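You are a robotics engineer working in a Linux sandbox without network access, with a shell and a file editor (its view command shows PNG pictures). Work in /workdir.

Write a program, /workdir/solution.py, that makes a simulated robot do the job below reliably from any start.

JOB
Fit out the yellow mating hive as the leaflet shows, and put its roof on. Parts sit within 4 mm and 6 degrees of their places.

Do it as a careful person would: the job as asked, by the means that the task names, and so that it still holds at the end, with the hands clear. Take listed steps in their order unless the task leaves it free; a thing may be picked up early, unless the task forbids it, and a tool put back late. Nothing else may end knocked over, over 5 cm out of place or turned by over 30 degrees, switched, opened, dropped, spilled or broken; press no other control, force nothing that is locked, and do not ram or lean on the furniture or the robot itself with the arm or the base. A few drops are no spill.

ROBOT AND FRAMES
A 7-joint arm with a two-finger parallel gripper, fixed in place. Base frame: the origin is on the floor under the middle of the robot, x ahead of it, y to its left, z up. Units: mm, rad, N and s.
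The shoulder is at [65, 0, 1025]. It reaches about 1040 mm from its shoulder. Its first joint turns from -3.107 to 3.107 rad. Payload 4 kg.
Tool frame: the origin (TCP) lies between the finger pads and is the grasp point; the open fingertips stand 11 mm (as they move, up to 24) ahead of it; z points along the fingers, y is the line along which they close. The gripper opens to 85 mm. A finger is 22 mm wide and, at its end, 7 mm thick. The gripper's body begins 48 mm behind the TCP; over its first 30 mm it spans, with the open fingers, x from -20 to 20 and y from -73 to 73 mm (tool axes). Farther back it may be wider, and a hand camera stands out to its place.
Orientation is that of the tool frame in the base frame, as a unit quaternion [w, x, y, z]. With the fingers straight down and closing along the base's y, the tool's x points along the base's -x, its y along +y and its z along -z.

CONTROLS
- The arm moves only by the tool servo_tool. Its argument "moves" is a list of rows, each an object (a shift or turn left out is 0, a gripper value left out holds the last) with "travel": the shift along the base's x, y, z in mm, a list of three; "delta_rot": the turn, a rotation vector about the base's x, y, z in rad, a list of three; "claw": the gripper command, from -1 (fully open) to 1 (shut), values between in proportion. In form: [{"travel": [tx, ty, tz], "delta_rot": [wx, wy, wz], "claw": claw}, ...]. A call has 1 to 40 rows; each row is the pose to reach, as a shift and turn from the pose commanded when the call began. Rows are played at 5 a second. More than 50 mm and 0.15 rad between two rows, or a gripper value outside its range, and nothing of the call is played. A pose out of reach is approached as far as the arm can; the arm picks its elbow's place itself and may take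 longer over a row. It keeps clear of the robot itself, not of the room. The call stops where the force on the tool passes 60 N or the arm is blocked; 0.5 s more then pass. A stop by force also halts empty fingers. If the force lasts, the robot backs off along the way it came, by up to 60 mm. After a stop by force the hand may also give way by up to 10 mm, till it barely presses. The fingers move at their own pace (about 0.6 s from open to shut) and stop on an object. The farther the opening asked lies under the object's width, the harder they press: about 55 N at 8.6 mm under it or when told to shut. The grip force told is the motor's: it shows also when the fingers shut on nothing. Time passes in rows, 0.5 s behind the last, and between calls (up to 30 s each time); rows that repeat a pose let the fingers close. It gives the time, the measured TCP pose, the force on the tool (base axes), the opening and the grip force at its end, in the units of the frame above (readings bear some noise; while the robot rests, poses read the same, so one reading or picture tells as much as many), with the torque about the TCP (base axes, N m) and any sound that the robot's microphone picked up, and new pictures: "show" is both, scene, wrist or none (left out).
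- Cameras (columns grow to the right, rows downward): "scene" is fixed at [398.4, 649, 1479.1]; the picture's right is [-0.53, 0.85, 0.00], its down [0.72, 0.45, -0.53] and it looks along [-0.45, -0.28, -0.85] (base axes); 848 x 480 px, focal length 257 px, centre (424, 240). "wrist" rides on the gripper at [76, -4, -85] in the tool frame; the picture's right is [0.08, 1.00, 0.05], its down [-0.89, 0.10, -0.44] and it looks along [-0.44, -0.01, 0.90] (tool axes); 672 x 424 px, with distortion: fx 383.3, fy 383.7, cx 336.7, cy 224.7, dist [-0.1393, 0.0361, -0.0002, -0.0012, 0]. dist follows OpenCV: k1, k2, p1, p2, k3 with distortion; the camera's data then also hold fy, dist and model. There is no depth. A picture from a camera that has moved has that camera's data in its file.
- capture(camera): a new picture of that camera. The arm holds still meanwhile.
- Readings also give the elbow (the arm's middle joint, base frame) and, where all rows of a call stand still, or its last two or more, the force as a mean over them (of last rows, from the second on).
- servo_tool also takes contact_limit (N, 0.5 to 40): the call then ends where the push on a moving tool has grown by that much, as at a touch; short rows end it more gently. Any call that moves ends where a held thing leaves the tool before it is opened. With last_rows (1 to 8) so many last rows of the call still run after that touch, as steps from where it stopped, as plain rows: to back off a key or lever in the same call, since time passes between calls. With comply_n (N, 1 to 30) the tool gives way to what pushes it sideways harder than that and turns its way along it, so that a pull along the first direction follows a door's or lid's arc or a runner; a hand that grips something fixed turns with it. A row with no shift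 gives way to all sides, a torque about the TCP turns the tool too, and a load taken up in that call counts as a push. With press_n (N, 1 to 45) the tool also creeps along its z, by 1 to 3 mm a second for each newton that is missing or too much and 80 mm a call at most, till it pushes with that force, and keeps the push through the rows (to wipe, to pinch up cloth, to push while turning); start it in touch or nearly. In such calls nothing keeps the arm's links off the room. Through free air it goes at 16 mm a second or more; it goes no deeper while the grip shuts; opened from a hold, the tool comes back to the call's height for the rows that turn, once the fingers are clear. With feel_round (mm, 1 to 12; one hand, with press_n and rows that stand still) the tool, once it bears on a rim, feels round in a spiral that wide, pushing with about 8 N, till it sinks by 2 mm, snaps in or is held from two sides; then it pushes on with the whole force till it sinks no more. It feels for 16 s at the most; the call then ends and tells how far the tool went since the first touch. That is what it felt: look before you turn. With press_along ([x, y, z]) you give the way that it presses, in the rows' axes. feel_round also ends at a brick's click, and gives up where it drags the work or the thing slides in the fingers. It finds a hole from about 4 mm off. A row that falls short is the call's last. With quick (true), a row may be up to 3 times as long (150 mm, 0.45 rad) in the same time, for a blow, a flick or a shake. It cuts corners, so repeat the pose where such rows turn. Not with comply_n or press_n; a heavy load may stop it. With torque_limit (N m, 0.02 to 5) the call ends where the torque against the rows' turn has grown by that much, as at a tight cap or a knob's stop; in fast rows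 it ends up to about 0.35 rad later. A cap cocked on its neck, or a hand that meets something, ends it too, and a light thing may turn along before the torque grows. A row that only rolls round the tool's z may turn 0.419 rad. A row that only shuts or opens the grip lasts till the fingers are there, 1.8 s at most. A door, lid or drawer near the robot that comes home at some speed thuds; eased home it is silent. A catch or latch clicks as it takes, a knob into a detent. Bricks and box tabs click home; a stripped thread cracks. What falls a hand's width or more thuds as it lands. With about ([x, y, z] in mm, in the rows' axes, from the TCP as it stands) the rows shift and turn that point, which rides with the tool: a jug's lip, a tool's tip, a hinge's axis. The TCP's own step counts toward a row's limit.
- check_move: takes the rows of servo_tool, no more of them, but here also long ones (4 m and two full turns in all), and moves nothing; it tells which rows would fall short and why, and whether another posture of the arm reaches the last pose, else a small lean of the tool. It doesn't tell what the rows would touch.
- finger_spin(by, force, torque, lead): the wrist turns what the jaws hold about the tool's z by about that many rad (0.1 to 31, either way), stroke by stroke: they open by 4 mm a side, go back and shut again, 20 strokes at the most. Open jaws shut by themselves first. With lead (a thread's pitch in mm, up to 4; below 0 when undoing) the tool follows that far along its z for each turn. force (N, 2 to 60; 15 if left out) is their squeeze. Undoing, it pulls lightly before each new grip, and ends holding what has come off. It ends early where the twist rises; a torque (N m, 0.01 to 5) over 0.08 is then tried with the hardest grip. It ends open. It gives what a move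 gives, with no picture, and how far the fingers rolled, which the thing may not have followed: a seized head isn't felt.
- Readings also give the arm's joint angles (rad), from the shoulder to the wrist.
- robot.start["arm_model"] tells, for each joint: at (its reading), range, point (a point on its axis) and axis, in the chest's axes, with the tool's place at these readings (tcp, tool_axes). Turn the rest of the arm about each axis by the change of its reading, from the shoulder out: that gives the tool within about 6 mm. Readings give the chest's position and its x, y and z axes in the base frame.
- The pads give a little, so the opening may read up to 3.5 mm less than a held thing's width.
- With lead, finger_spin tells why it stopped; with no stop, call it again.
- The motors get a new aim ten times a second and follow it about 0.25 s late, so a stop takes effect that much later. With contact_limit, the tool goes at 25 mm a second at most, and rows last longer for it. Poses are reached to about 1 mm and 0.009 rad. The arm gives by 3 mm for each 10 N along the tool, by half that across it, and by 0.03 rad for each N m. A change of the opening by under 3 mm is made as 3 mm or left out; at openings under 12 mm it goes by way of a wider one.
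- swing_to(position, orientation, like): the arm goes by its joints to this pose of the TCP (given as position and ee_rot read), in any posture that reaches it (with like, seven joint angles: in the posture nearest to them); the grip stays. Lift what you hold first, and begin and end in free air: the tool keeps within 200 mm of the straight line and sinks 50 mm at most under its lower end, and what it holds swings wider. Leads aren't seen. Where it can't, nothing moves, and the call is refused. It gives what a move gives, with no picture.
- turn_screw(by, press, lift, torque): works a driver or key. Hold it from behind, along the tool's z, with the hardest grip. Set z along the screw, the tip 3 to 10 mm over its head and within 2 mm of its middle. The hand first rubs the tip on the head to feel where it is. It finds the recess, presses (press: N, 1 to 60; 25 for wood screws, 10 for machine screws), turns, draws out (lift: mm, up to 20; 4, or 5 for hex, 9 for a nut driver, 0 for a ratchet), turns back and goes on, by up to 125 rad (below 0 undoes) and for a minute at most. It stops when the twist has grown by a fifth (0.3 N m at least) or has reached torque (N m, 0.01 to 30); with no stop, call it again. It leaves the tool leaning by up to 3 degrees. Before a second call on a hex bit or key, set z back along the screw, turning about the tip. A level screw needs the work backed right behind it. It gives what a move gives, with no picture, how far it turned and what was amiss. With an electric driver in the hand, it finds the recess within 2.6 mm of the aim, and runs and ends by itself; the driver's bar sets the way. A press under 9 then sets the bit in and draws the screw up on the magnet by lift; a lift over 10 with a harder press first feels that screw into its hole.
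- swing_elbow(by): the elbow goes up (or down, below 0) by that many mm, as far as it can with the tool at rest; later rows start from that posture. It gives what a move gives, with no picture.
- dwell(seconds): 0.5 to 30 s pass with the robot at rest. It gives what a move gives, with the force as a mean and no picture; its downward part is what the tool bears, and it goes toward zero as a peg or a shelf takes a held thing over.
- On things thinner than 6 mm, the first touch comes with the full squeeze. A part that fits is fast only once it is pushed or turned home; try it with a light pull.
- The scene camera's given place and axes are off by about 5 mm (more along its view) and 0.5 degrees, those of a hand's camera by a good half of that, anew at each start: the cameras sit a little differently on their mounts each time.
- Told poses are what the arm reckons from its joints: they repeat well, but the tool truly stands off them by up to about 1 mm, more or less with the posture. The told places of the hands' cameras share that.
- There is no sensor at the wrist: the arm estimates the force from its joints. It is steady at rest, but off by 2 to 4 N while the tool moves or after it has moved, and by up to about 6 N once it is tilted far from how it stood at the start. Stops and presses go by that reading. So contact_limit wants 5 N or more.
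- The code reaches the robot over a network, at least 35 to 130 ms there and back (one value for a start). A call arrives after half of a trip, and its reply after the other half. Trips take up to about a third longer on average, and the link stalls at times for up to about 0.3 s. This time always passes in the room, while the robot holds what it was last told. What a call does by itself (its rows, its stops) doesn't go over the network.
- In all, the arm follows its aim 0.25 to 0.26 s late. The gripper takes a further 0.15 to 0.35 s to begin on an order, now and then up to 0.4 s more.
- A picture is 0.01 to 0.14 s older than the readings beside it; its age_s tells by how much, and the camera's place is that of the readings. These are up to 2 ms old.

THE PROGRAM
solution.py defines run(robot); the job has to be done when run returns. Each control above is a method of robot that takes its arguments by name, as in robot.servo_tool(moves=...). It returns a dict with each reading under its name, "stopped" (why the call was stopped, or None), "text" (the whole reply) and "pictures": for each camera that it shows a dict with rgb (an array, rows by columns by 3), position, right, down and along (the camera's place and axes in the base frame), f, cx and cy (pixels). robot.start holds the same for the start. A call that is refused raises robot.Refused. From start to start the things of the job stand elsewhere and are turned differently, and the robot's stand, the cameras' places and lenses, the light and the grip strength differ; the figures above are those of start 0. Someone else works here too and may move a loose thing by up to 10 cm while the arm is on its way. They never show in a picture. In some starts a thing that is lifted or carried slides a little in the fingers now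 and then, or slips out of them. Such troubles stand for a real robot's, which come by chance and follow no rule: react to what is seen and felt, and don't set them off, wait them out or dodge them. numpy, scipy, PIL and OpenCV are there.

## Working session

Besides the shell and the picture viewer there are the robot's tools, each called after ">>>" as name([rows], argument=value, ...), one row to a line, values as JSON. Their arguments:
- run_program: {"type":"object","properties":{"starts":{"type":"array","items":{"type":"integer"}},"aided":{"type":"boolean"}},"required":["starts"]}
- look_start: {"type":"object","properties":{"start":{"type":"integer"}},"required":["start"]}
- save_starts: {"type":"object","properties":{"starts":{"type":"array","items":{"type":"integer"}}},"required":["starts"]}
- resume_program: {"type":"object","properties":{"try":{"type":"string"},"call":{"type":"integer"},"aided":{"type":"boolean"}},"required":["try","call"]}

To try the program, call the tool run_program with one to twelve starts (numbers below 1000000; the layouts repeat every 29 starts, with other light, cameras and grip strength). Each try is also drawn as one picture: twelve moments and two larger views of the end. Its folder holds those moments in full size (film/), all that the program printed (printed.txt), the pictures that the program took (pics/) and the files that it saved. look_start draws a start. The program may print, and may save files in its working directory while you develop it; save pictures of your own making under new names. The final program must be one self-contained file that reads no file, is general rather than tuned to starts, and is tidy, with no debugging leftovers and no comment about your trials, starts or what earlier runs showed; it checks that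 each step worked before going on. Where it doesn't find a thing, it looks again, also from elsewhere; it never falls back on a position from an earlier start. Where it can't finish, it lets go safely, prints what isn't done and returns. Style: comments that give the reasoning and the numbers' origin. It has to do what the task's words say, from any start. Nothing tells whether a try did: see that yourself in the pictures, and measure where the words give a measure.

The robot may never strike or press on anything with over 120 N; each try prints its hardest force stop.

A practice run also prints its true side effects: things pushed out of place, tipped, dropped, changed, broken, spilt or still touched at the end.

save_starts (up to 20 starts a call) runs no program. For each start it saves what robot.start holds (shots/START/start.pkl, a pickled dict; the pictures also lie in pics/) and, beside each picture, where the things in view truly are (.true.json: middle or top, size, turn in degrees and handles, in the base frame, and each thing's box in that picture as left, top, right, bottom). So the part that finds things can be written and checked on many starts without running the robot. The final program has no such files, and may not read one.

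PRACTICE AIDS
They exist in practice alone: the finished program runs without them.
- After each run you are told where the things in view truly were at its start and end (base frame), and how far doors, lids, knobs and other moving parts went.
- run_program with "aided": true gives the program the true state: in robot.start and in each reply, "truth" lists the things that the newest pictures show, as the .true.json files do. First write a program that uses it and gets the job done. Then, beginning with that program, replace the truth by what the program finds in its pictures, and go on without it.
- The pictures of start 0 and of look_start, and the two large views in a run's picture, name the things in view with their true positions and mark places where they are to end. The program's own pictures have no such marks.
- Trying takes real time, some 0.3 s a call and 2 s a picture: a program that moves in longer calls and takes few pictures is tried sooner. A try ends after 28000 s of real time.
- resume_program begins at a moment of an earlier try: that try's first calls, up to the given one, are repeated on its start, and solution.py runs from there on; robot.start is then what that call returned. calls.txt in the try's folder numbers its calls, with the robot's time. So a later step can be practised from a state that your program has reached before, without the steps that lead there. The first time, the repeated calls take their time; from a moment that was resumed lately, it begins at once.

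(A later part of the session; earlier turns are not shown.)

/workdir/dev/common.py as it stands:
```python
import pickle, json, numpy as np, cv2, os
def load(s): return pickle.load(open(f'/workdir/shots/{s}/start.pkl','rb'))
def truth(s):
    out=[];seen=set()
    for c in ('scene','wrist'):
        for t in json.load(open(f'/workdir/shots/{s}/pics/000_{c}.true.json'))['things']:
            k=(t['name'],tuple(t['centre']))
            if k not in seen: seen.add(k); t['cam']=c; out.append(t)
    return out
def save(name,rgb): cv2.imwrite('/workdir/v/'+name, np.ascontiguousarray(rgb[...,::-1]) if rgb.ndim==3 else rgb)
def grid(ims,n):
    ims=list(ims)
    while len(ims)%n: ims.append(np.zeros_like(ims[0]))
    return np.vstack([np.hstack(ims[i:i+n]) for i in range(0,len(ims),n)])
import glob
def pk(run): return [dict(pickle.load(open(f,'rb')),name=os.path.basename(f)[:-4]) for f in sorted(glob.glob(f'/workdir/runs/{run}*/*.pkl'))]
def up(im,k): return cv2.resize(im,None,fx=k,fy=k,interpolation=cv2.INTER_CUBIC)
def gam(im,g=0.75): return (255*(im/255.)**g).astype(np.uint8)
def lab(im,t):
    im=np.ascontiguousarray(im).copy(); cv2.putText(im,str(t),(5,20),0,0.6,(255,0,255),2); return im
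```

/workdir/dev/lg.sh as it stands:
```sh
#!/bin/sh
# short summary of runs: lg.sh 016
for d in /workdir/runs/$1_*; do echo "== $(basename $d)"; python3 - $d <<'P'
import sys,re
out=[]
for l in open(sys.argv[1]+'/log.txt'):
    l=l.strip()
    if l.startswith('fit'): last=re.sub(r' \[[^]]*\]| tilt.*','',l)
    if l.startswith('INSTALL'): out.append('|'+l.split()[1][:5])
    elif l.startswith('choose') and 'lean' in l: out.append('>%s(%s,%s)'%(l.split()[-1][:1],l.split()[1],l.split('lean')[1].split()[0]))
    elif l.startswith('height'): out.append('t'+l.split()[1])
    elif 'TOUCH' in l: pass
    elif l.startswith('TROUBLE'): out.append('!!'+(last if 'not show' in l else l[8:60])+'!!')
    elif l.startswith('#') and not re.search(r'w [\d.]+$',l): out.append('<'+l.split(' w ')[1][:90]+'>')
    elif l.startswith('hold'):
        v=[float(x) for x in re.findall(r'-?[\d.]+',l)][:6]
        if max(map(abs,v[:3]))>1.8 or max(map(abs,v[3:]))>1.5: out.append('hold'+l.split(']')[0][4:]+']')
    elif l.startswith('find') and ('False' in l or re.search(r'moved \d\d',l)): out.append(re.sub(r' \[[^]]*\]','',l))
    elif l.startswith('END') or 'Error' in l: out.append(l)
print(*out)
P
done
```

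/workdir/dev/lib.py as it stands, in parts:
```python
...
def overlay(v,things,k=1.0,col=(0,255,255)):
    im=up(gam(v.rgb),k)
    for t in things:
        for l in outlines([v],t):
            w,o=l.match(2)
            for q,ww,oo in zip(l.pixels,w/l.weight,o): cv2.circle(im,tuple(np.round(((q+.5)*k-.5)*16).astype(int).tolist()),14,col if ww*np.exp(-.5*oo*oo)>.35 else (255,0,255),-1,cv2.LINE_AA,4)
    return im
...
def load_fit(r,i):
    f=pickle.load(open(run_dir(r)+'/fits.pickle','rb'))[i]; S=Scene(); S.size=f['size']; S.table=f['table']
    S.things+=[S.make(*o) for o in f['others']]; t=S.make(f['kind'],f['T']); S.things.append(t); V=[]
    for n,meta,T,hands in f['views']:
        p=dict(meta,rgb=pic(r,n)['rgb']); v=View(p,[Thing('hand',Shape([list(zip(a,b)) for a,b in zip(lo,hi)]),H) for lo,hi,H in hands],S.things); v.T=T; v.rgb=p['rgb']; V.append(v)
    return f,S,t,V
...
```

>>> run_program(starts=[58,60,63,65,66,68,69,70,71,72,73,74], aided=true)

```text
start 58: the program ran to its end; ended at 474 s after 241 calls; force stops 0; side effects: none; picture: runs/019_start58/film.png
truly, at the start (base frame, mm): hive body middle [354.0, 497.0, 800.0], turned -60.0 degrees; wax frame middle [109.0, 611.0, 808.0], turned 155.0 degrees; wax frame middle [158.0, 589.0, 808.0], turned 155.0 degrees; wax frame middle [206.0, 567.0, 808.0], turned 155.0 degrees; queen excluder middle [137.0, 821.0, 796.0], turned -35.0 degrees; entrance slide middle [-55.0, 610.0, 747.0], turned 53.0 degrees; fondant feeder middle [688.0, 114.0, 788.0], turned -15.0 degrees; crown board middle [518.0, 184.0, 753.0], turned 140.0 degrees; hive roof middle [609.0, 362.0, 769.0], turned -38.0 degrees
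truly, at the end (base frame, mm): hive body middle [354.0, 497.0, 800.0], turned -60.0 degrees; wax frame middle [109.0, 611.0, 808.0], turned 155.0 degrees; wax frame middle [158.0, 589.0, 808.0], turned 155.0 degrees; wax frame middle [206.0, 567.0, 808.0], turned 155.0 degrees; queen excluder middle [373.0, 809.0, 745.0], turned -34.0 degrees; entrance slide middle [-55.0, 610.0, 747.0], turned 53.0 degrees; fondant feeder middle [688.0, 114.0, 788.0], turned -15.0 degrees; crown board middle [518.0, 184.0, 753.0], turned 140.0 degrees; hive roof middle [609.0, 362.0, 769.0], turned -38.0 degrees; frame stand middle [158.0, 589.0, 794.0], turned -25.0 degrees; slotted block middle [113.0, 787.0, 757.0], turned -35.0 degrees; mating hive leaflet middle [599.0, 673.0, 867.0], turned -52.0 degrees
Looking again, as the part has slipped out of the fingers.
Looking again, as the excluder was not found.
Looking again, as the excluder was not found.
Looking again, as the excluder was not found.
Looking again, as the excluder was not found.
Looking again, as the excluder was not found.
Looking again, as the excluder was not found.
Looking again, as the excluder was not found.
Looking again, as the excluder was not found.
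Looking again, as the excluder was not found.
Not done, as the excluder could not be brought to its place. Still to be fitted: excluder, feeder, frame, frame, frame, slide, crown board, roof.

start 60: the program ran to its end; ended at 689 s after 299 calls; force stops 0; side effects: none; picture: runs/019_start60/film.png
truly, at the start (base frame, mm): hive body middle [300.0, 349.0, 798.0], turned 40.0 degrees; wax frame middle [135.0, 539.0, 805.0], turned 126.0 degrees; wax frame middle [166.0, 495.0, 805.0], turned 126.0 degrees; wax frame middle [198.0, 452.0, 805.0], turned 126.0 degrees; queen excluder middle [116.0, 743.0, 794.0], turned -57.0 degrees; entrance slide middle [-32.0, 575.0, 744.0], turned -131.0 degrees; fondant feeder middle [640.0, -11.0, 786.0], turned -145.0 degrees; crown board middle [495.0, 151.0, 750.0], turned -72.0 degrees; hive roof middle [680.0, 297.0, 767.0], turned 139.0 degrees
truly, at the end (base frame, mm): hive body middle [299.0, 350.0, 798.0], turned 40.0 degrees; entrance slide middle [311.0, 275.0, 791.0], turned 40.0 degrees; hive roof middle [290.0, 362.0, 866.0], turned 40.0 degrees; mating hive leaflet middle [452.0, 625.0, 872.0], turned -33.0 degrees; frame stand middle [166.0, 495.0, 792.0], turned -54.0 degrees
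The hive is fitted out and has its roof on.

start 63: the program ran to its end; ended at 785 s after 330 calls; force stops 0; side effects: none; picture: runs/019_start63/film.png
truly, at the start (base frame, mm): hive body middle [438.0, 539.0, 795.0], turned 24.0 degrees; wax frame middle [100.0, 585.0, 803.0], turned 139.0 degrees; wax frame middle [141.0, 549.0, 803.0], turned 139.0 degrees; wax frame middle [182.0, 513.0, 803.0], turned 139.0 degrees; queen excluder middle [57.0, 722.0, 791.0], turned -48.0 degrees; entrance slide middle [275.0, 607.0, 741.0], turned -91.0 degrees; fondant feeder middle [724.0, 16.0, 783.0], turned 111.0 degrees; crown board middle [496.0, 202.0, 747.0], turned -41.0 degrees; hive roof middle [747.0, 246.0, 764.0], turned -41.0 degrees
truly, at the end (base frame, mm): hive body middle [438.0, 539.0, 795.0], turned 24.0 degrees; hive roof middle [432.0, 553.0, 864.0], turned 24.0 degrees; frame stand middle [141.0, 549.0, 789.0], turned -41.0 degrees; mating hive leaflet middle [635.0, 707.0, 878.0], turned -42.0 degrees; slotted block middle [26.0, 694.0, 751.0], turned -49.0 degrees
The hive is fitted out and has its roof on.

start 65: the program ran to its end; ended at 723 s after 317 calls; force stops 0; side effects: none; picture: runs/019_start65/film.png
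truly, at the start (base frame, mm): hive body middle [519.0, 290.0, 797.0], turned 162.0 degrees; wax frame middle [267.0, 487.0, 805.0], turned 107.0 degrees; wax frame middle [283.0, 434.0, 805.0], turned 107.0 degrees; wax frame middle [298.0, 381.0, 805.0], turned 107.0 degrees; queen excluder middle [297.0, 611.0, 794.0], turned -66.0 degrees; entrance slide middle [294.0, 735.0, 743.0], turned 157.0 degrees; fondant feeder middle [644.0, -166.0, 785.0], turned -145.0 degrees; crown board middle [494.0, 16.0, 749.0], turned -63.0 degrees; hive roof middle [801.0, 65.0, 766.0], turned -1.0 degrees
truly, at the end (base frame, mm): hive body middle [520.0, 290.0, 797.0], turned 162.0 degrees; entrance slide middle [577.0, 341.0, 791.0], turned 162.0 degrees; hive roof middle [516.0, 276.0, 868.0], turned -18.0 degrees; mating hive leaflet middle [729.0, 501.0, 872.0], turned -58.0 degrees
The hive is fitted out and has its roof on.

start 66: the program ran to its end; ended at 731 s after 333 calls; force stops 0; side effects: none; picture: runs/019_start66/film.png
truly, at the start (base frame, mm): hive body middle [489.0, 439.0, 800.0], turned 151.0 degrees; wax frame middle [254.0, 615.0, 807.0], turned 123.0 degrees; wax frame middle [282.0, 571.0, 807.0], turned 123.0 degrees; wax frame middle [310.0, 528.0, 807.0], turned 123.0 degrees; queen excluder middle [290.0, 742.0, 797.0], turned -64.0 degrees; entrance slide middle [151.0, 773.0, 749.0], turned -142.0 degrees; fondant feeder middle [733.0, -30.0, 789.0], turned -109.0 degrees; crown board middle [526.0, 99.0, 754.0], turned -58.0 degrees; hive roof middle [672.0, 214.0, 770.0], turned -73.0 degrees; frame stand middle [282.0, 571.0, 794.0], turned -57.0 degrees
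truly, at the end (base frame, mm): hive body middle [488.0, 435.0, 800.0], turned 150.0 degrees; entrance slide middle [551.0, 470.0, 794.0], turned 150.0 degrees; hive roof middle [481.0, 424.0, 866.0], turned -30.0 degrees; frame stand middle [282.0, 571.0, 794.0], turned -57.0 degrees; slotted block middle [254.0, 725.0, 759.0], turned -64.0 degrees; mating hive leaflet middle [806.0, 530.0, 869.0], turned -61.0 degrees
The hive is fitted out and has its roof on.

start 68: the program ran to its end; ended at 468 s after 242 calls; force stops 0; side effects: none; picture: runs/019_start68/film.png
truly, at the start (base frame, mm): hive body middle [439.0, 344.0, 792.0], turned -58.0 degrees; wax frame middle [175.0, 434.0, 800.0], turned 119.0 degrees; wax frame middle [200.0, 388.0, 800.0], turned 119.0 degrees; wax frame middle [226.0, 341.0, 800.0], turned 119.0 degrees; queen excluder middle [162.0, 724.0, 788.0], turned -29.0 degrees; entrance slide middle [99.0, 575.0, 741.0], turned -12.0 degrees; fondant feeder middle [517.0, -176.0, 780.0], turned -106.0 degrees; crown board middle [475.0, 37.0, 745.0], turned -60.0 degrees; hive roof middle [711.0, 135.0, 761.0], turned 117.0 degrees; frame stand middle [200.0, 388.0, 786.0], turned -61.0 degrees; slotted block middle [158.0, 688.0, 749.0], turned -31.0 degrees
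truly, at the end (base frame, mm): hive body middle [439.0, 344.0, 792.0], turned -58.0 degrees; wax frame middle [175.0, 434.0, 800.0], turned 119.0 degrees; wax frame middle [200.0, 388.0, 800.0], turned 119.0 degrees; wax frame middle [226.0, 341.0, 800.0], turned 119.0 degrees; queen excluder middle [291.0, 734.0, 740.0], turned 143.0 degrees; entrance slide middle [99.0, 575.0, 741.0], turned -12.0 degrees; fondant feeder middle [517.0, -176.0, 780.0], turned -106.0 degrees; crown board middle [475.0, 37.0, 745.0], turned -60.0 degrees; hive roof middle [711.0, 135.0, 761.0], turned 117.0 degrees; slotted block middle [158.0, 688.0, 749.0], turned -31.0 degrees; frame stand middle [200.0, 388.0, 786.0], turned -61.0 degrees; mating hive leaflet middle [650.0, 568.0, 879.0], turned -59.0 degrees
Looking again, as the part has slipped out of the fingers.
Looking again, as the excluder was not found.
Looking again, as the excluder was not found.
Looking again, as the excluder was not found.
Looking again, as the excluder was not found.
Looking again, as the excluder was not found.
Looking again, as the excluder was not found.
Looking again, as the excluder was not found.
Looking again, as the excluder was not found.
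Looking again, as the excluder was not found.
Not done, as the excluder could not be brought to its place. Still to be fitted: excluder, feeder, frame, frame, frame, slide, crown board, roof.

start 69: the program ran to its end; ended at 724 s after 323 calls; force stops 0; side effects: none; picture: runs/019_start69/film.png
truly, at the start (base frame, mm): hive body middle [418.0, 238.0, 793.0], turned -58.0 degrees; wax frame middle [336.0, 535.0, 801.0], turned 149.0 degrees; wax frame middle [380.0, 508.0, 801.0], turned 149.0 degrees; wax frame middle [424.0, 481.0, 801.0], turned 149.0 degrees; queen excluder middle [255.0, 618.0, 790.0], turned -35.0 degrees; entrance slide middle [196.0, 712.0, 742.0], turned 164.0 degrees; fondant feeder middle [767.0, -41.0, 782.0], turned 108.0 degrees; crown board middle [636.0, 76.0, 748.0], turned -33.0 degrees; hive roof middle [598.0, 386.0, 764.0], turned -50.0 degrees
truly, at the end (base frame, mm): hive body middle [418.0, 238.0, 793.0], turned -58.0 degrees; entrance slide middle [346.0, 237.0, 788.0], turned -58.0 degrees; hive roof middle [431.0, 244.0, 859.0], turned 122.0 degrees
The hive is fitted out and has its roof on.

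start 70: the program ran to its end; ended at 651 s after 293 calls; force stops 0; side effects: none; picture: runs/019_start70/film.png
truly, at the start (base frame, mm): hive body middle [536.0, 490.0, 803.0], turned 132.0 degrees; wax frame middle [243.0, 507.0, 810.0], turned 126.0 degrees; wax frame middle [274.0, 465.0, 810.0], turned 126.0 degrees; wax frame middle [305.0, 422.0, 810.0], turned 126.0 degrees; queen excluder middle [242.0, 644.0, 799.0], turned -59.0 degrees; entrance slide middle [169.0, 708.0, 751.0], turned -56.0 degrees; fondant feeder middle [680.0, -66.0, 791.0], turned 6.0 degrees; crown board middle [553.0, 129.0, 756.0], turned -45.0 degrees; hive roof middle [778.0, 199.0, 773.0], turned -142.0 degrees
truly, at the end (base frame, mm): hive body middle [536.0, 489.0, 803.0], turned 132.0 degrees; entrance slide middle [609.0, 503.0, 797.0], turned 132.0 degrees; hive roof middle [526.0, 479.0, 870.0], turned -48.0 degrees; frame stand middle [274.0, 465.0, 797.0], turned -54.0 degrees; mating hive leaflet middle [793.0, 587.0, 888.0], turned -51.0 degrees; slotted block middle [216.0, 629.0, 761.0], turned -59.0 degrees
The hive is fitted out and has its roof on.

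start 71: the program ran to its end; ended at 799 s after 350 calls; force stops 0; side effects: none; picture: runs/019_start71/film.png
truly, at the start (base frame, mm): hive body middle [358.0, 344.0, 795.0], turned 6.0 degrees; wax frame middle [222.0, 592.0, 802.0], turned 119.0 degrees; wax frame middle [248.0, 545.0, 802.0], turned 119.0 degrees; wax frame middle [274.0, 498.0, 802.0], turned 119.0 degrees; queen excluder middle [125.0, 637.0, 791.0], turned -48.0 degrees; entrance slide middle [50.0, 700.0, 742.0], turned 115.0 degrees; fondant feeder middle [647.0, -106.0, 783.0], turned -53.0 degrees; crown board middle [506.0, 74.0, 748.0], turned -53.0 degrees; hive roof middle [728.0, 194.0, 764.0], turned -95.0 degrees
truly, at the end (base frame, mm): hive body middle [358.0, 344.0, 795.0], turned 6.0 degrees; entrance slide middle [326.0, 276.0, 789.0], turned 6.0 degrees; hive roof middle [356.0, 358.0, 863.0], turned -173.0 degrees; frame stand middle [248.0, 545.0, 789.0], turned -61.0 degrees; mating hive leaflet middle [646.0, 573.0, 862.0], turned -46.0 degrees
Looking again, as the part has slipped out of the fingers.
The hive is fitted out and has its roof on.

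start 72: the program ran to its end; ended at 1016 s after 476 calls; force stops 0; side effects: none; picture: runs/019_start72/film.png
truly, at the start (base frame, mm): hive body middle [345.0, 444.0, 789.0], turned -139.0 degrees; wax frame middle [121.0, 570.0, 797.0], turned 125.0 degrees; wax frame middle [153.0, 526.0, 797.0], turned 125.0 degrees; wax frame middle [184.0, 481.0, 797.0], turned 125.0 degrees; queen excluder middle [139.0, 769.0, 786.0], turned -58.0 degrees; entrance slide middle [236.0, 679.0, 735.0], turned -98.0 degrees; fondant feeder middle [680.0, -22.0, 778.0], turned 79.0 degrees; crown board middle [399.0, 134.0, 741.0], turned -46.0 degrees; hive roof middle [580.0, 228.0, 758.0], turned -48.0 degrees
truly, at the end (base frame, mm): hive body middle [345.0, 445.0, 789.0], turned -139.0 degrees; entrance slide middle [331.0, 520.0, 783.0], turned -139.0 degrees; hive roof middle [355.0, 434.0, 860.0], turned 41.0 degrees; frame stand middle [153.0, 526.0, 783.0], turned -55.0 degrees; mating hive leaflet middle [605.0, 607.0, 860.0], turned -38.0 degrees
Looking again, as the part has slipped out of the fingers.
Looking again, as the part has slipped out of the fingers.
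Looking again, as the arm fell short of its aim.
Looking again, as the arm has no free way there.
Looking again, as the part has slipped out of the fingers.
The hive is fitted out and has its roof on.

start 73: the program ran to its end; ended at 775 s after 371 calls; force stops 0; side effects: none; picture: runs/019_start73/film.png
truly, at the start (base frame, mm): hive body middle [452.0, 398.0, 785.0], turned -44.0 degrees; wax frame middle [183.0, 462.0, 793.0], turned 136.0 degrees; wax frame middle [220.0, 427.0, 793.0], turned 136.0 degrees; wax frame middle [257.0, 391.0, 793.0], turned 136.0 degrees; queen excluder middle [136.0, 680.0, 782.0], turned -36.0 degrees; entrance slide middle [111.0, 745.0, 737.0], turned -98.0 degrees; fondant feeder middle [714.0, -117.0, 774.0], turned 13.0 degrees; crown board middle [447.0, 57.0, 740.0], turned -36.0 degrees; hive roof middle [643.0, 129.0, 756.0], turned 119.0 degrees; frame stand middle [220.0, 427.0, 780.0], turned -44.0 degrees
truly, at the end (base frame, mm): hive body middle [452.0, 398.0, 785.0], turned -44.0 degrees; wax frame middle [462.0, 409.0, 792.0], turned 136.0 degrees; wax frame middle [434.0, 435.0, 792.0], turned 136.0 degrees; wax frame middle [408.0, 461.0, 792.0], turned 136.0 degrees; queen excluder middle [481.0, 391.0, 786.0], turned -44.0 degrees; entrance slide middle [551.0, 604.0, 736.0], turned 5.0 degrees; fondant feeder middle [508.0, 365.0, 783.0], turned -44.0 degrees; crown board middle [447.0, 57.0, 740.0], turned -36.0 degrees; hive roof middle [643.0, 129.0, 756.0], turned 119.0 degrees; mating hive leaflet middle [709.0, 461.0, 860.0], turned -49.0 degrees; frame stand middle [220.0, 427.0, 780.0], turned -44.0 degrees
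Looking again, as the part has slipped out of the fingers.
Looking again, as the slide was not found.
Looking again, as the slide was not found.
Looking again, as the slide was not found.
Looking again, as the slide was not found.
Looking again, as the slide was not found.
Looking again, as the slide was not found.
Looking again, as the slide was not found.
Looking again, as the slide was not found.
Looking again, as the slide was not found.
Not done, as the slide could not be brought to its place. Still to be fitted: slide, crown board, roof.

start 74: the program ran to its end; ended at 1193 s after 579 calls; force stops 0; side effects: none; picture: runs/019_start74/film.png
truly, at the start (base frame, mm): hive body middle [470.0, 469.0, 801.0], turned -37.0 degrees; wax frame middle [205.0, 593.0, 808.0], turned 100.0 degrees; wax frame middle [214.0, 542.0, 808.0], turned 100.0 degrees; wax frame middle [222.0, 491.0, 808.0], turned 100.0 degrees; queen excluder middle [14.0, 620.0, 797.0], turned -41.0 degrees; entrance slide middle [296.0, 423.0, 749.0], turned -47.0 degrees; fondant feeder middle [742.0, 153.0, 789.0], turned 114.0 degrees; crown board middle [512.0, 123.0, 755.0], turned -28.0 degrees; hive roof middle [618.0, 324.0, 771.0], turned -133.0 degrees; frame stand middle [214.0, 542.0, 795.0], turned -80.0 degrees; slotted block middle [-13.0, 591.0, 759.0], turned -41.0 degrees
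truly, at the end (base frame, mm): hive body middle [468.0, 470.0, 801.0], turned -37.0 degrees; wax frame middle [476.0, 481.0, 808.0], turned -37.0 degrees; wax frame middle [446.0, 503.0, 808.0], turned -37.0 degrees; wax frame middle [417.0, 525.0, 808.0], turned -37.0 degrees; queen excluder middle [497.0, 464.0, 801.0], turned 143.0 degrees; entrance slide middle [591.0, 341.0, 769.0], turned 73.0 degrees; fondant feeder middle [528.0, 443.0, 799.0], turned -37.0 degrees; crown board middle [512.0, 123.0, 755.0], turned -28.0 degrees; hive roof middle [647.0, 271.0, 771.0], turned -120.0 degrees
Looking again, as the slide stops 28 mm above its place.
Looking again, as the slide stops 28 mm above its place.
Looking again, as the slide was not found.
Looking again, as the slide was not found.
Looking again, as the slide was not found.
Looking again, as no grip on the slide is in reach.
Looking again, as the slide was not found.
Looking again, as the slide was not found.
Not done, as the slide could not be brought to its place. Still to be fitted: slide, crown board, roof.
```

```bash
cd /workdir && for f in runs/019_*/log.txt; do grep -B5 "left the tool" $f | grep "#\|--" | sed 's/ e \[.*\] F/ F/' | cut -c1-120; done; dev/lg.sh 019 | cut -c1-620
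```

```text
   #33 t91 line [ 135.  814.  845.] F [1.4, 0.2, 2.9] w 26.8
   #34 t92 grip [ 134.  814.  846.] F [1.2, 0.2, 3.2] w 2.9
   #35 t94 line [ 134.  814.  890.] F [-0.8, -1.0, -0.3] w 2.9
   #36 t98 line [ 134.  814.  970.] F [1.3, 0.5, 1.7] w 2.9
   #37 t100 swing [ 258.  738.  986.] F [3.5, 0.4, 1.3] w 0.0 heard: thud stopped: the held thing left the tool
   #35 t90 line [ 164.  721.  835.] F [1.4, 0.0, 0.2] w 26.8
   #36 t91 grip [ 164.  722.  835.] F [0.5, 0.7, 0.3] w 2.8
   #37 t92 line [ 164.  722.  861.] F [1.2, 0.0, -0.1] w 2.8
   #38 t97 line [ 162.  712.  960.] F [0.5, 0.7, 0.4] w 2.8
   #39 t99 swing [ 252.  672.  967.] F [5.4, -1.1, 1.3] w 0.0 heard: thud, thud stopped: the held thing left the tool
   #265 t624 line [ 507.   73.  769.] F [1.4, -1.5, -0.4] w 41.4
   #266 t625 grip [ 507.   73.  769.] F [1.0, -1.9, -0.7] w 17.5
   #267 t628 line [ 506.   74.  794.] F [1.3, -2.3, -4.7] w 17.5
   #268 t632 line [ 506.   73.  900.] F [2.4, -2.2, -1.9] w 17.5
   #269 t635 swing [ 536.  140.  912.] F [0.6, 0.2, -1.7] w 0.0 stopped: the held thing left the tool
   #68 t169 line [679. -22. 825.] F [-0.9, -0.4, -0.2] w 35.7
   #69 t170 grip [679. -22. 826.] F [-1.4, 0.5, 1.2] w 11.9
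   #70 t172 line [680. -21. 851.] F [-0.6, 0.3, -2.7] w 11.9
   #71 t177 line [679. -22. 958.] F [-1.3, 0.1, -3.0] w 11.9
   #72 t178 swing [ 675.    7.  960.] F [-0.5, 2.3, 0.6] w 0.0 heard: thud stopped: the held thing left the tool
--
   #148 t337 swing [ 152.  526.  900.] F [-1.1, 0.6, 0.3] w 46.1
   #150 t338 line [ 152.  526.  886.] F [-1.5, 0.4, 1.0] w 46.1
   #151 t341 line [ 152.  526.  854.] F [-1.1, 0.9, 1.1] w 46.1
   #152 t342 grip [ 152.  525.  855.] F [-0.1, 0.5, 1.1] w 21.5
   #153 t345 line [ 152.  525.  915.] F [-0.5, -0.2, 0.0] w 0.0 stopped in row 4: the held thing left the tool
--
   #293 t633 line [ 412.  263.  761.] F [-0.5, 0.8, 0.2] w 48.1
   #294 t635 grip [ 412.  263.  762.] F [-0.5, 0.7, 0.1] w 43.5
   #295 t637 line [ 411.  262.  806.] F [-0.8, -0.2, 0.7] w 43.5
   #296 t641 line [ 411.  262.  893.] F [-0.1, -0.9, -0.1] w 43.5
   #297 t645 swing [678. -23. 892.] F [-1.4, 0.6, 0.4] w 0.0 heard: thud stopped: the held thing left the tool
   #171 t392 line [  95.  745.  761.] F [0.4, 0.7, 1.0] w 72.5
   #172 t394 grip [  95.  745.  763.] F [-0.5, -0.3, 2.8] w 41.5
   #173 t396 line [  95.  744.  787.] F [-0.3, 1.0, -0.7] w 41.5
   #174 t401 line [  92.  735.  894.] F [-1.0, 0.3, -0.1] w 41.5
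   #175 t403 swing [ 491.  569.  895.] F [2.7, -0.7, 1.4] w 20.3 stopped: the held thing left the tool
== 019_start58
|exclu >h(80+77,28) <0.0 heard: thud stopped: the held thing left the tool> !!the part has slipped out of the fingers!! find excluder False 0.01 moved 0 !!fit2 excluder r.inspect 0.00(115) 0.01(115) ERR -112.7,-64.2,46.7/-9.9!! !!fit3 excluder r.inspect 0.00(111) 0.05(112) ERR -112.7,-64.2,46.7/-9.9!! !!the excluder was not found!! find excluder False 0.00 moved 0 !!fit4 excluder r.inspect 0.00(115) 0.01(115) ERR -112.7,-64.1,46.7/-9.8!! !!fit5 excluder r.inspect 0.00(115) 0.01(115) ERR -112.7,-64.1,46.8/-9.8!! !!the excluder was not found!! find excluder False 0.00 moved 0 !!fit6 excluder r.inspect 0.00(115) 0.0
== 019_start60
|exclu >h(98+103,21) hold [1.2 0.3 -6.4 | 0.1 -0.1 0.1] t-5.5 |feede >h(127+122,0) t0.2 |frame >h(127+92,0) t4.8 |frame >h(127+107,0) t-0.2 |frame >h(127+107,0) t-0.8 |slide >b(118+78,65) t1.3 >h(91+105,0) t0.2 |crown >h(111+127,0) t-0.1 |roof >h(104+127,0) t-0.9 END real 671 cpu 76 calls 299
== 019_start63
|exclu >h(110+103,14) t-0.3 |feede >h(111+97,14) t-0.3 |frame >h(127+94,0) t3.6 |frame >h(127+109,0) t-1.9 |frame >h(119+104,7) t-1.3 |slide >N(56+85,75) t-0.1 >b(98+117,45) t-0.4 >h(115+104,0) t-2.5 |crown >h(110+120,0) t-0.3 |roof >h(101+111,14) t-0.6 END real 770 cpu 103 calls 330
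== 019_start65
|exclu >h(127+127,0) t5.6 |feede >h(127+125,0) t7.2 |frame >h(127+95,0) t4.7 |frame >h(127+108,0) t-2.4 |frame >h(127+107,0) t-0.9 |slide >N(109+112,95) t2.3 >b(90+126,15) hold [-1.3 0.1 -5.2 | -0.0 -1.2 -0.0] t-0.5 >h(125+115,10) t-0.7 |crown >h(110+127,0) t-0.3 |roof >h(111+111,14) hold [1.6 0.2 -4.5 | 0.1 0.0 0.0] t-0.4 END real 715 cpu 91 calls 317
== 019_start66
|exclu >h(80+92,21) t0.2 |feede >h(123+120,0) hold [-1.0 0.1 -6.8 | -0.0 0.0 -0.0] t-0.1 |frame >h(127+92,0) t4.7 |frame >h(127+117,0) t-0.4 |frame >h(125+117,0) t-0.8 |slide >N(100+102,105) t3.3 >b(120+97,75) hold [2.9 0.2 -3.2 | -0.1 -2.6 0.0] t20.5 t0.6 >h(87+81,10) hold [-0.2 -0.1 -5.7 | -0.1 -0.2 -0.0] t30.0 t28.5 t-1.6 |crown >h(111+127,0) t0.2 |roof >h(127+127,0) t-0.4 END real 737 cpu 96 calls 332
== 019_start68
|exclu >h(109+119,7) <0.0 heard: thud, thud stopped: the held thing left the tool> !!the part has slipped out of the fingers!! find frame True 0.67 moved 0 0.48 moved 451 0.67 moved 2 find excluder True 0.24 moved 22 !!fit2 excluder r.inspect 0.27(114) 0.00(107) ERR -25.5,-51.6,48.6/85.6!! !!fit3 excluder r.inspect 0.26(114) 0.00(106) ERR -29.9,-46.7,48.8/85.9!! !!the excluder was not found!! find frame False 0.58 moved 5 0.13 moved 0 0.79 moved 1 find excluder True 0.32 moved 65 !!fit4 excluder r.inspect 0.46(113) 0.00(116) ERR 34.9,-32.8,45.3/-5.4!! !!fit5 excluder r.inspect 0.48(114) 0.00(116) ERR 34.3,-32.7,4
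== 019_start69
|exclu >h(127+127,0) hold [-0.1 -0.2 -10.0 | -0.2 0.0 -0.3] t1.2 |feede >h(101+111,7) t-0.2 |frame >h(127+92,0) t5.1 |frame >h(127+117,0) t-0.6 |frame >h(127+109,0) t-1.1 |slide >N(112+120,85) t-0.0 >b(103+118,45) t0.9 >h(124+107,10) t-0.6 |crown >h(113+127,0) hold [0.3 -0.1 -4.1 | 0.1 0.1 -0.1] t0.3 |roof >h(127+127,0) t-0.6 END real 715 cpu 84 calls 323
== 019_start70
|exclu >h(119+119,7) t0.8 |feede >h(127+82,0) t0.3 |frame >h(119+86,7) t3.4 |frame >h(119+110,7) t-0.8 |frame >h(119+110,7) t0.0 |slide >b(118+105,65) t0.5 >h(98+51,15) t0.9 |crown >h(112+117,0) t0.1 |roof >h(111+98,14) hold [-2.2 -0.5 -1.2 | 0.1 0.0 -0.0] t-1.6 END real 645 cpu 74 calls 293
== 019_start71
|exclu >h(121+127,0) t4.7 |feede >h(127+121,0) hold [-0.0 -0.3 -5.9 | -0.0 -0.2 0.1] t-0.0 |frame >h(127+94,0) t5.8 |frame >h(127+107,0) t-1.9 |frame >h(127+106,0) hold [0.4 0.5 -3.1 | 0.1 0.0 0.0] t-4.6 |slide >N(113+121,85) t-0.1 >b(102+121,35) hold [-4.4 -0.5 -4.0 | 0.0 4.5 0.0] t0.5 >h(125+119,10) t-1.5 |crown >h(113+127,0) <0.0 stopped: the held thing left the tool> !!the part has slipped out of the fingers!! >h(112+127,0) t-0.2 |roof >h(111+127,0) hold [0.4 -0.3 -3.2 | 0.0 -0.0 0.2] t-0.5 END real 791 cpu 100 calls 350
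== 019_start72
|exclu >h(87+94,28) t0.2 |feede >h(127+124,0) <0.0 heard: thud stopped: the held thing left the tool> !!the part has slipped out of the fingers!! find feeder True 0.76 moved 16 >h(127+124,0) t0.4 |frame >h(127+94,0) t4.5 |frame >h(127+105,0) <0.0 stopped in row 4: the held thing left the tool> !!the part has slipped out of the fingers!! find frame True 0.86 moved 21 0.65 moved 2 find block True 0.40 moved 28 >h(127+105,0) t-1.2 |frame >h(127+105,0) t-0.8 |slide >b(97+59,85) <43.5 out of reach, approached as far as the arm can: row 1 (row 1: joint 4 at its end (1 i> !!the arm fell short of its aim!! <43.5 out of r
== 019_start73
|exclu >h(119+119,7) hold [-0.1 -0.4 -3.1 | -0.1 -0.1 -0.0] t-2.6 |feede >h(127+121,0) t0.1 |frame >h(127+92,0) t5.0 |frame >h(127+118,0) t-0.1 |frame >h(127+108,0) t-1.6 |slide >N(48+76,114) <20.3 stopped: the held thing left the tool> !!the part has slipped out of the fingers!! find slide True 0.45 moved 68 !!the slide was not found!! !!the slide was not found!! !!the slide was not found!! !!the slide was not found!! !!the slide was not found!! !!the slide was not found!! !!the slide was not found!! !!the slide was not found!! !!the slide was not found!! !!the slide could not be brought to its place!! END real 
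== 019_start74
|exclu >h(127+126,0) t0.7 |feede >h(100+117,0) t0.4 |frame >h(127+92,0) t4.3 |frame >h(127+108,0) t-1.1 |frame >h(127+105,0) hold [-0.2 0.2 -4.8 | -0.0 -0.1 -0.1] t0.7 |slide >b(98+109,65) !!fit41 block r.inspect 0.64(102) 0.16(22)!! hold [0.6 0.1 -1.7 | -0.1 -3.2 0.1] t28.3 t28.3 t27.9 t28.1 t28.0 t28.0 t28.2 t27.8 t28.2 t28.1 t28.1 t28.3 t28.2 t28.2 !!the slide stops 28 mm above its place!! t-0.6 >b(99+108,65) !!fit75 block r.inspect 0.64(102) 0.21(21)!! t28.2 t27.9 t28.1 t28.0 t27.9 t28.0 t28.2 t27.9 t28.0 t28.0 t28.2 t28.3 t28.0 t27.9 !!the slide stops 28 mm above its place!! t-0.5 find block True 0.67 moved 
```

```bash
cd /workdir/dev && export OMP_NUM_THREADS=1 && grep "find slide\|fit4[0-9] slide\|fit5[0-2]" ../runs/019_start73/log.txt | cut -c1-150 | head -12; grep "find block\|block r\|   block\|find slide\|TROUBLE\|choose\|fit1[1-9][0-9] slide r" ../runs/019_start74/log.txt | grep -v "r.look" | cut -c1-150 | head -40; python - <<'E'
from lib import *
ims=[]
for r,i in (('19_58',2),('19_68',2),('19_73',44),('19_74',41)):
    f,S,t,V=load_fit(r,i); ims.append(lab(gam(V[0].rgb) if i!=41 else overlay(V[0],[t]),r))
save('a.png',grid(ims,2))
E
```

```text
  find slide True 0.64 [ 111.1  745.9  736.1]
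  find slide True 0.65 [ 110.3  745.6  735.1] moved 1
  fit40 slide r.inspect [160, 162] 0.76(76) 0.71(67) [0.9 2.0 -0.4 | 4.0 -1.8 -0.1] ERR 0.1,-0.4,-0.1/0.6 tilt 81
  fit41 slide r.take [160, 162, 169] 0.75(74) 0.71(67) 0.81(83) [-0.0 0.1 -0.1 | 0.3 -0.2 0.0] ERR 0.2,-0.4,-0.0/0.5 tilt 81
  find slide True 0.45 [ 553.   604.5  735.2] moved 68
  fit42 slide r.inspect [191, 194] 0.38(9) [0.1 0.1 -0.0 | 0.0 -0.0 -0.0] ERR 2.1,0.5,-0.7/3.9 tilt 73
  fit43 slide r.inspect [196, 198] 0.39(9) [0.0 0.0 -0.1 | 0.0 -0.0 -0.0] ERR 2.0,0.6,-0.8/4.0 tilt 73
  find slide True 0.31 [ 553.3  604.3  735.3] moved 0
  fit44 slide r.inspect [212, 215] 0.40(9) [0.1 -0.0 0.0 | 0.0 -0.0 -0.0] ERR 2.4,0.3,-0.7/3.9 tilt 73
  fit45 slide r.inspect [217, 219] 0.41(9) [0.0 0.0 0.0 | 0.0 -0.0 -0.0] ERR 2.4,0.3,-0.7/3.9 tilt 73
  find slide True 0.45 [ 553.5  604.   735.3] moved 0
  fit46 slide r.inspect [233, 236] 0.43(9) [0.0 0.1 -0.1 | 0.0 -0.0 -0.0] ERR 2.5,0.1,-0.7/3.8 tilt 73
  find block True 0.79 [ 670.3  322.   755. ]
  find slide True 0.75 [ 297.8  423.1  745.6]
  find block True 0.50 [ 662.6  319.3  758.9] moved 5
  find slide True 0.80 [ 295.2  422.6  749.7] moved 3
   block [ 662.6  319.3  758.9] 137  
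  choose 127+126 [  0.    0.   90.7] lean 0 w 3 True hive
  choose 100+117 [  0.    0.   89.7] lean 0 w 11 True hive
  choose 127+92 [  0.    0.   96.3] lean 0 w 21 True hive
  choose 127+108 [  0.    0.   96.3] lean 0 w 21 True hive
  choose 127+105 [  0.    0.   96.3] lean 0 w 21 True hive
  choose 98+109 [  0.   13.4  72. ] lean 65 w 41 True block
  fit41 block r.inspect [179, 181] 0.64(102) 0.16(22) [2.1 5.2 -0.0 | 0.0 -0.0 -0.1] 
TROUBLE the block does not show where it was expected
  fit42 block r.inspect [183, 186] 0.47(71) [2.0 -0.1 0.1 | -0.0 -0.0 0.1] 
TROUBLE the slide stops 28 mm above its place
  find block True 0.70 [ 660.1  319.6  758.9] moved 2
  find slide True 0.73 [ 295.5  423.6  750.1] moved 1
  choose 99+108 [  0.   13.4  72. ] lean 65 w 41 True block
  fit75 block r.inspect [292, 294] 0.64(102) 0.21(21) [-0.1 3.8 -0.1 | 0.0 -0.0 -0.1] 
TROUBLE the block does not show where it was expected
  fit76 block r.inspect [296, 299] 0.47(70) [0.2 -0.1 -0.0 | -0.0 0.0 -0.0] 
TROUBLE the slide stops 28 mm above its place
  find block True 0.67 [ 582.9  337.8  758.9] moved 79
  find slide True 0.78 [ 296.1  423.9  750.5] moved 1
  choose 110+127 [  0.   14.3  69.6] lean 75 w 41 True None
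  fit110 slide r.inspect [427, 429] 0.74(70) 0.73(79) [0.1 -0.5 -0.2 | 0.1 0.0 -0.0] ERR -0.7,-0.7,0.7/-0.3 tilt 76
  choose 98+117 [  0.    8.5  77.9] lean 35 w 41 True block
  fit111 block r.inspect [431, 433] 0.47(49) [0.5 0.2 -0.0 | 0.0 -0.0 -0.2] 
  fit112 slide r.take [427, 429, 437] 0.74(70) 0.74(79) 0.75(64) [0.1 -0.1 -0.1 | 0.0 0.0 0.1] ERR -0.7,-0.6,0.6/-0.2 tilt 76
  fit121 slide r.inspect [466, 468] 0.08(57) 0.06(57) [0.0 0.0 0.1 | -0.0 0.0 0.0] ERR 1.1,-5.1,21.9/-26.2 tilt 44
TROUBLE the slide does not show where it was expected
  fit122 slide r.inspect [470, 472] 0.12(55) 0.10(56) [1.9 3.3 0.0 | -0.1 0.1 0.1] ERR 0.0,-1.5,21.8/-26.1 tilt 44
TROUBLE the slide does not show where it was expected
TROUBLE the slide was not found
  find block True 0.77 [-13.6 590.3 758.9] moved 648
  find slide True 0.32 [ 558.4  349.1  754.7] moved 51
  fit124 slide r.inspect [486, 489] 0.22(16) 0.30(18) [-0.1 -0.0 -0.1 | -0.0 0.0 -0.0] ERR -32.7,8.2,-14.3/-18.0 tilt 44
  fit126 slide r.inspect [492, 495] 0.19(12) [-0.0 0.0 0.0 | -0.0 0.0 0.0] ERR -32.6,8.2,-14.3/-17.9 tilt 44
TROUBLE the slide was not found
  find block True 0.80 [-14.1 590.3 758.3] moved 1
```

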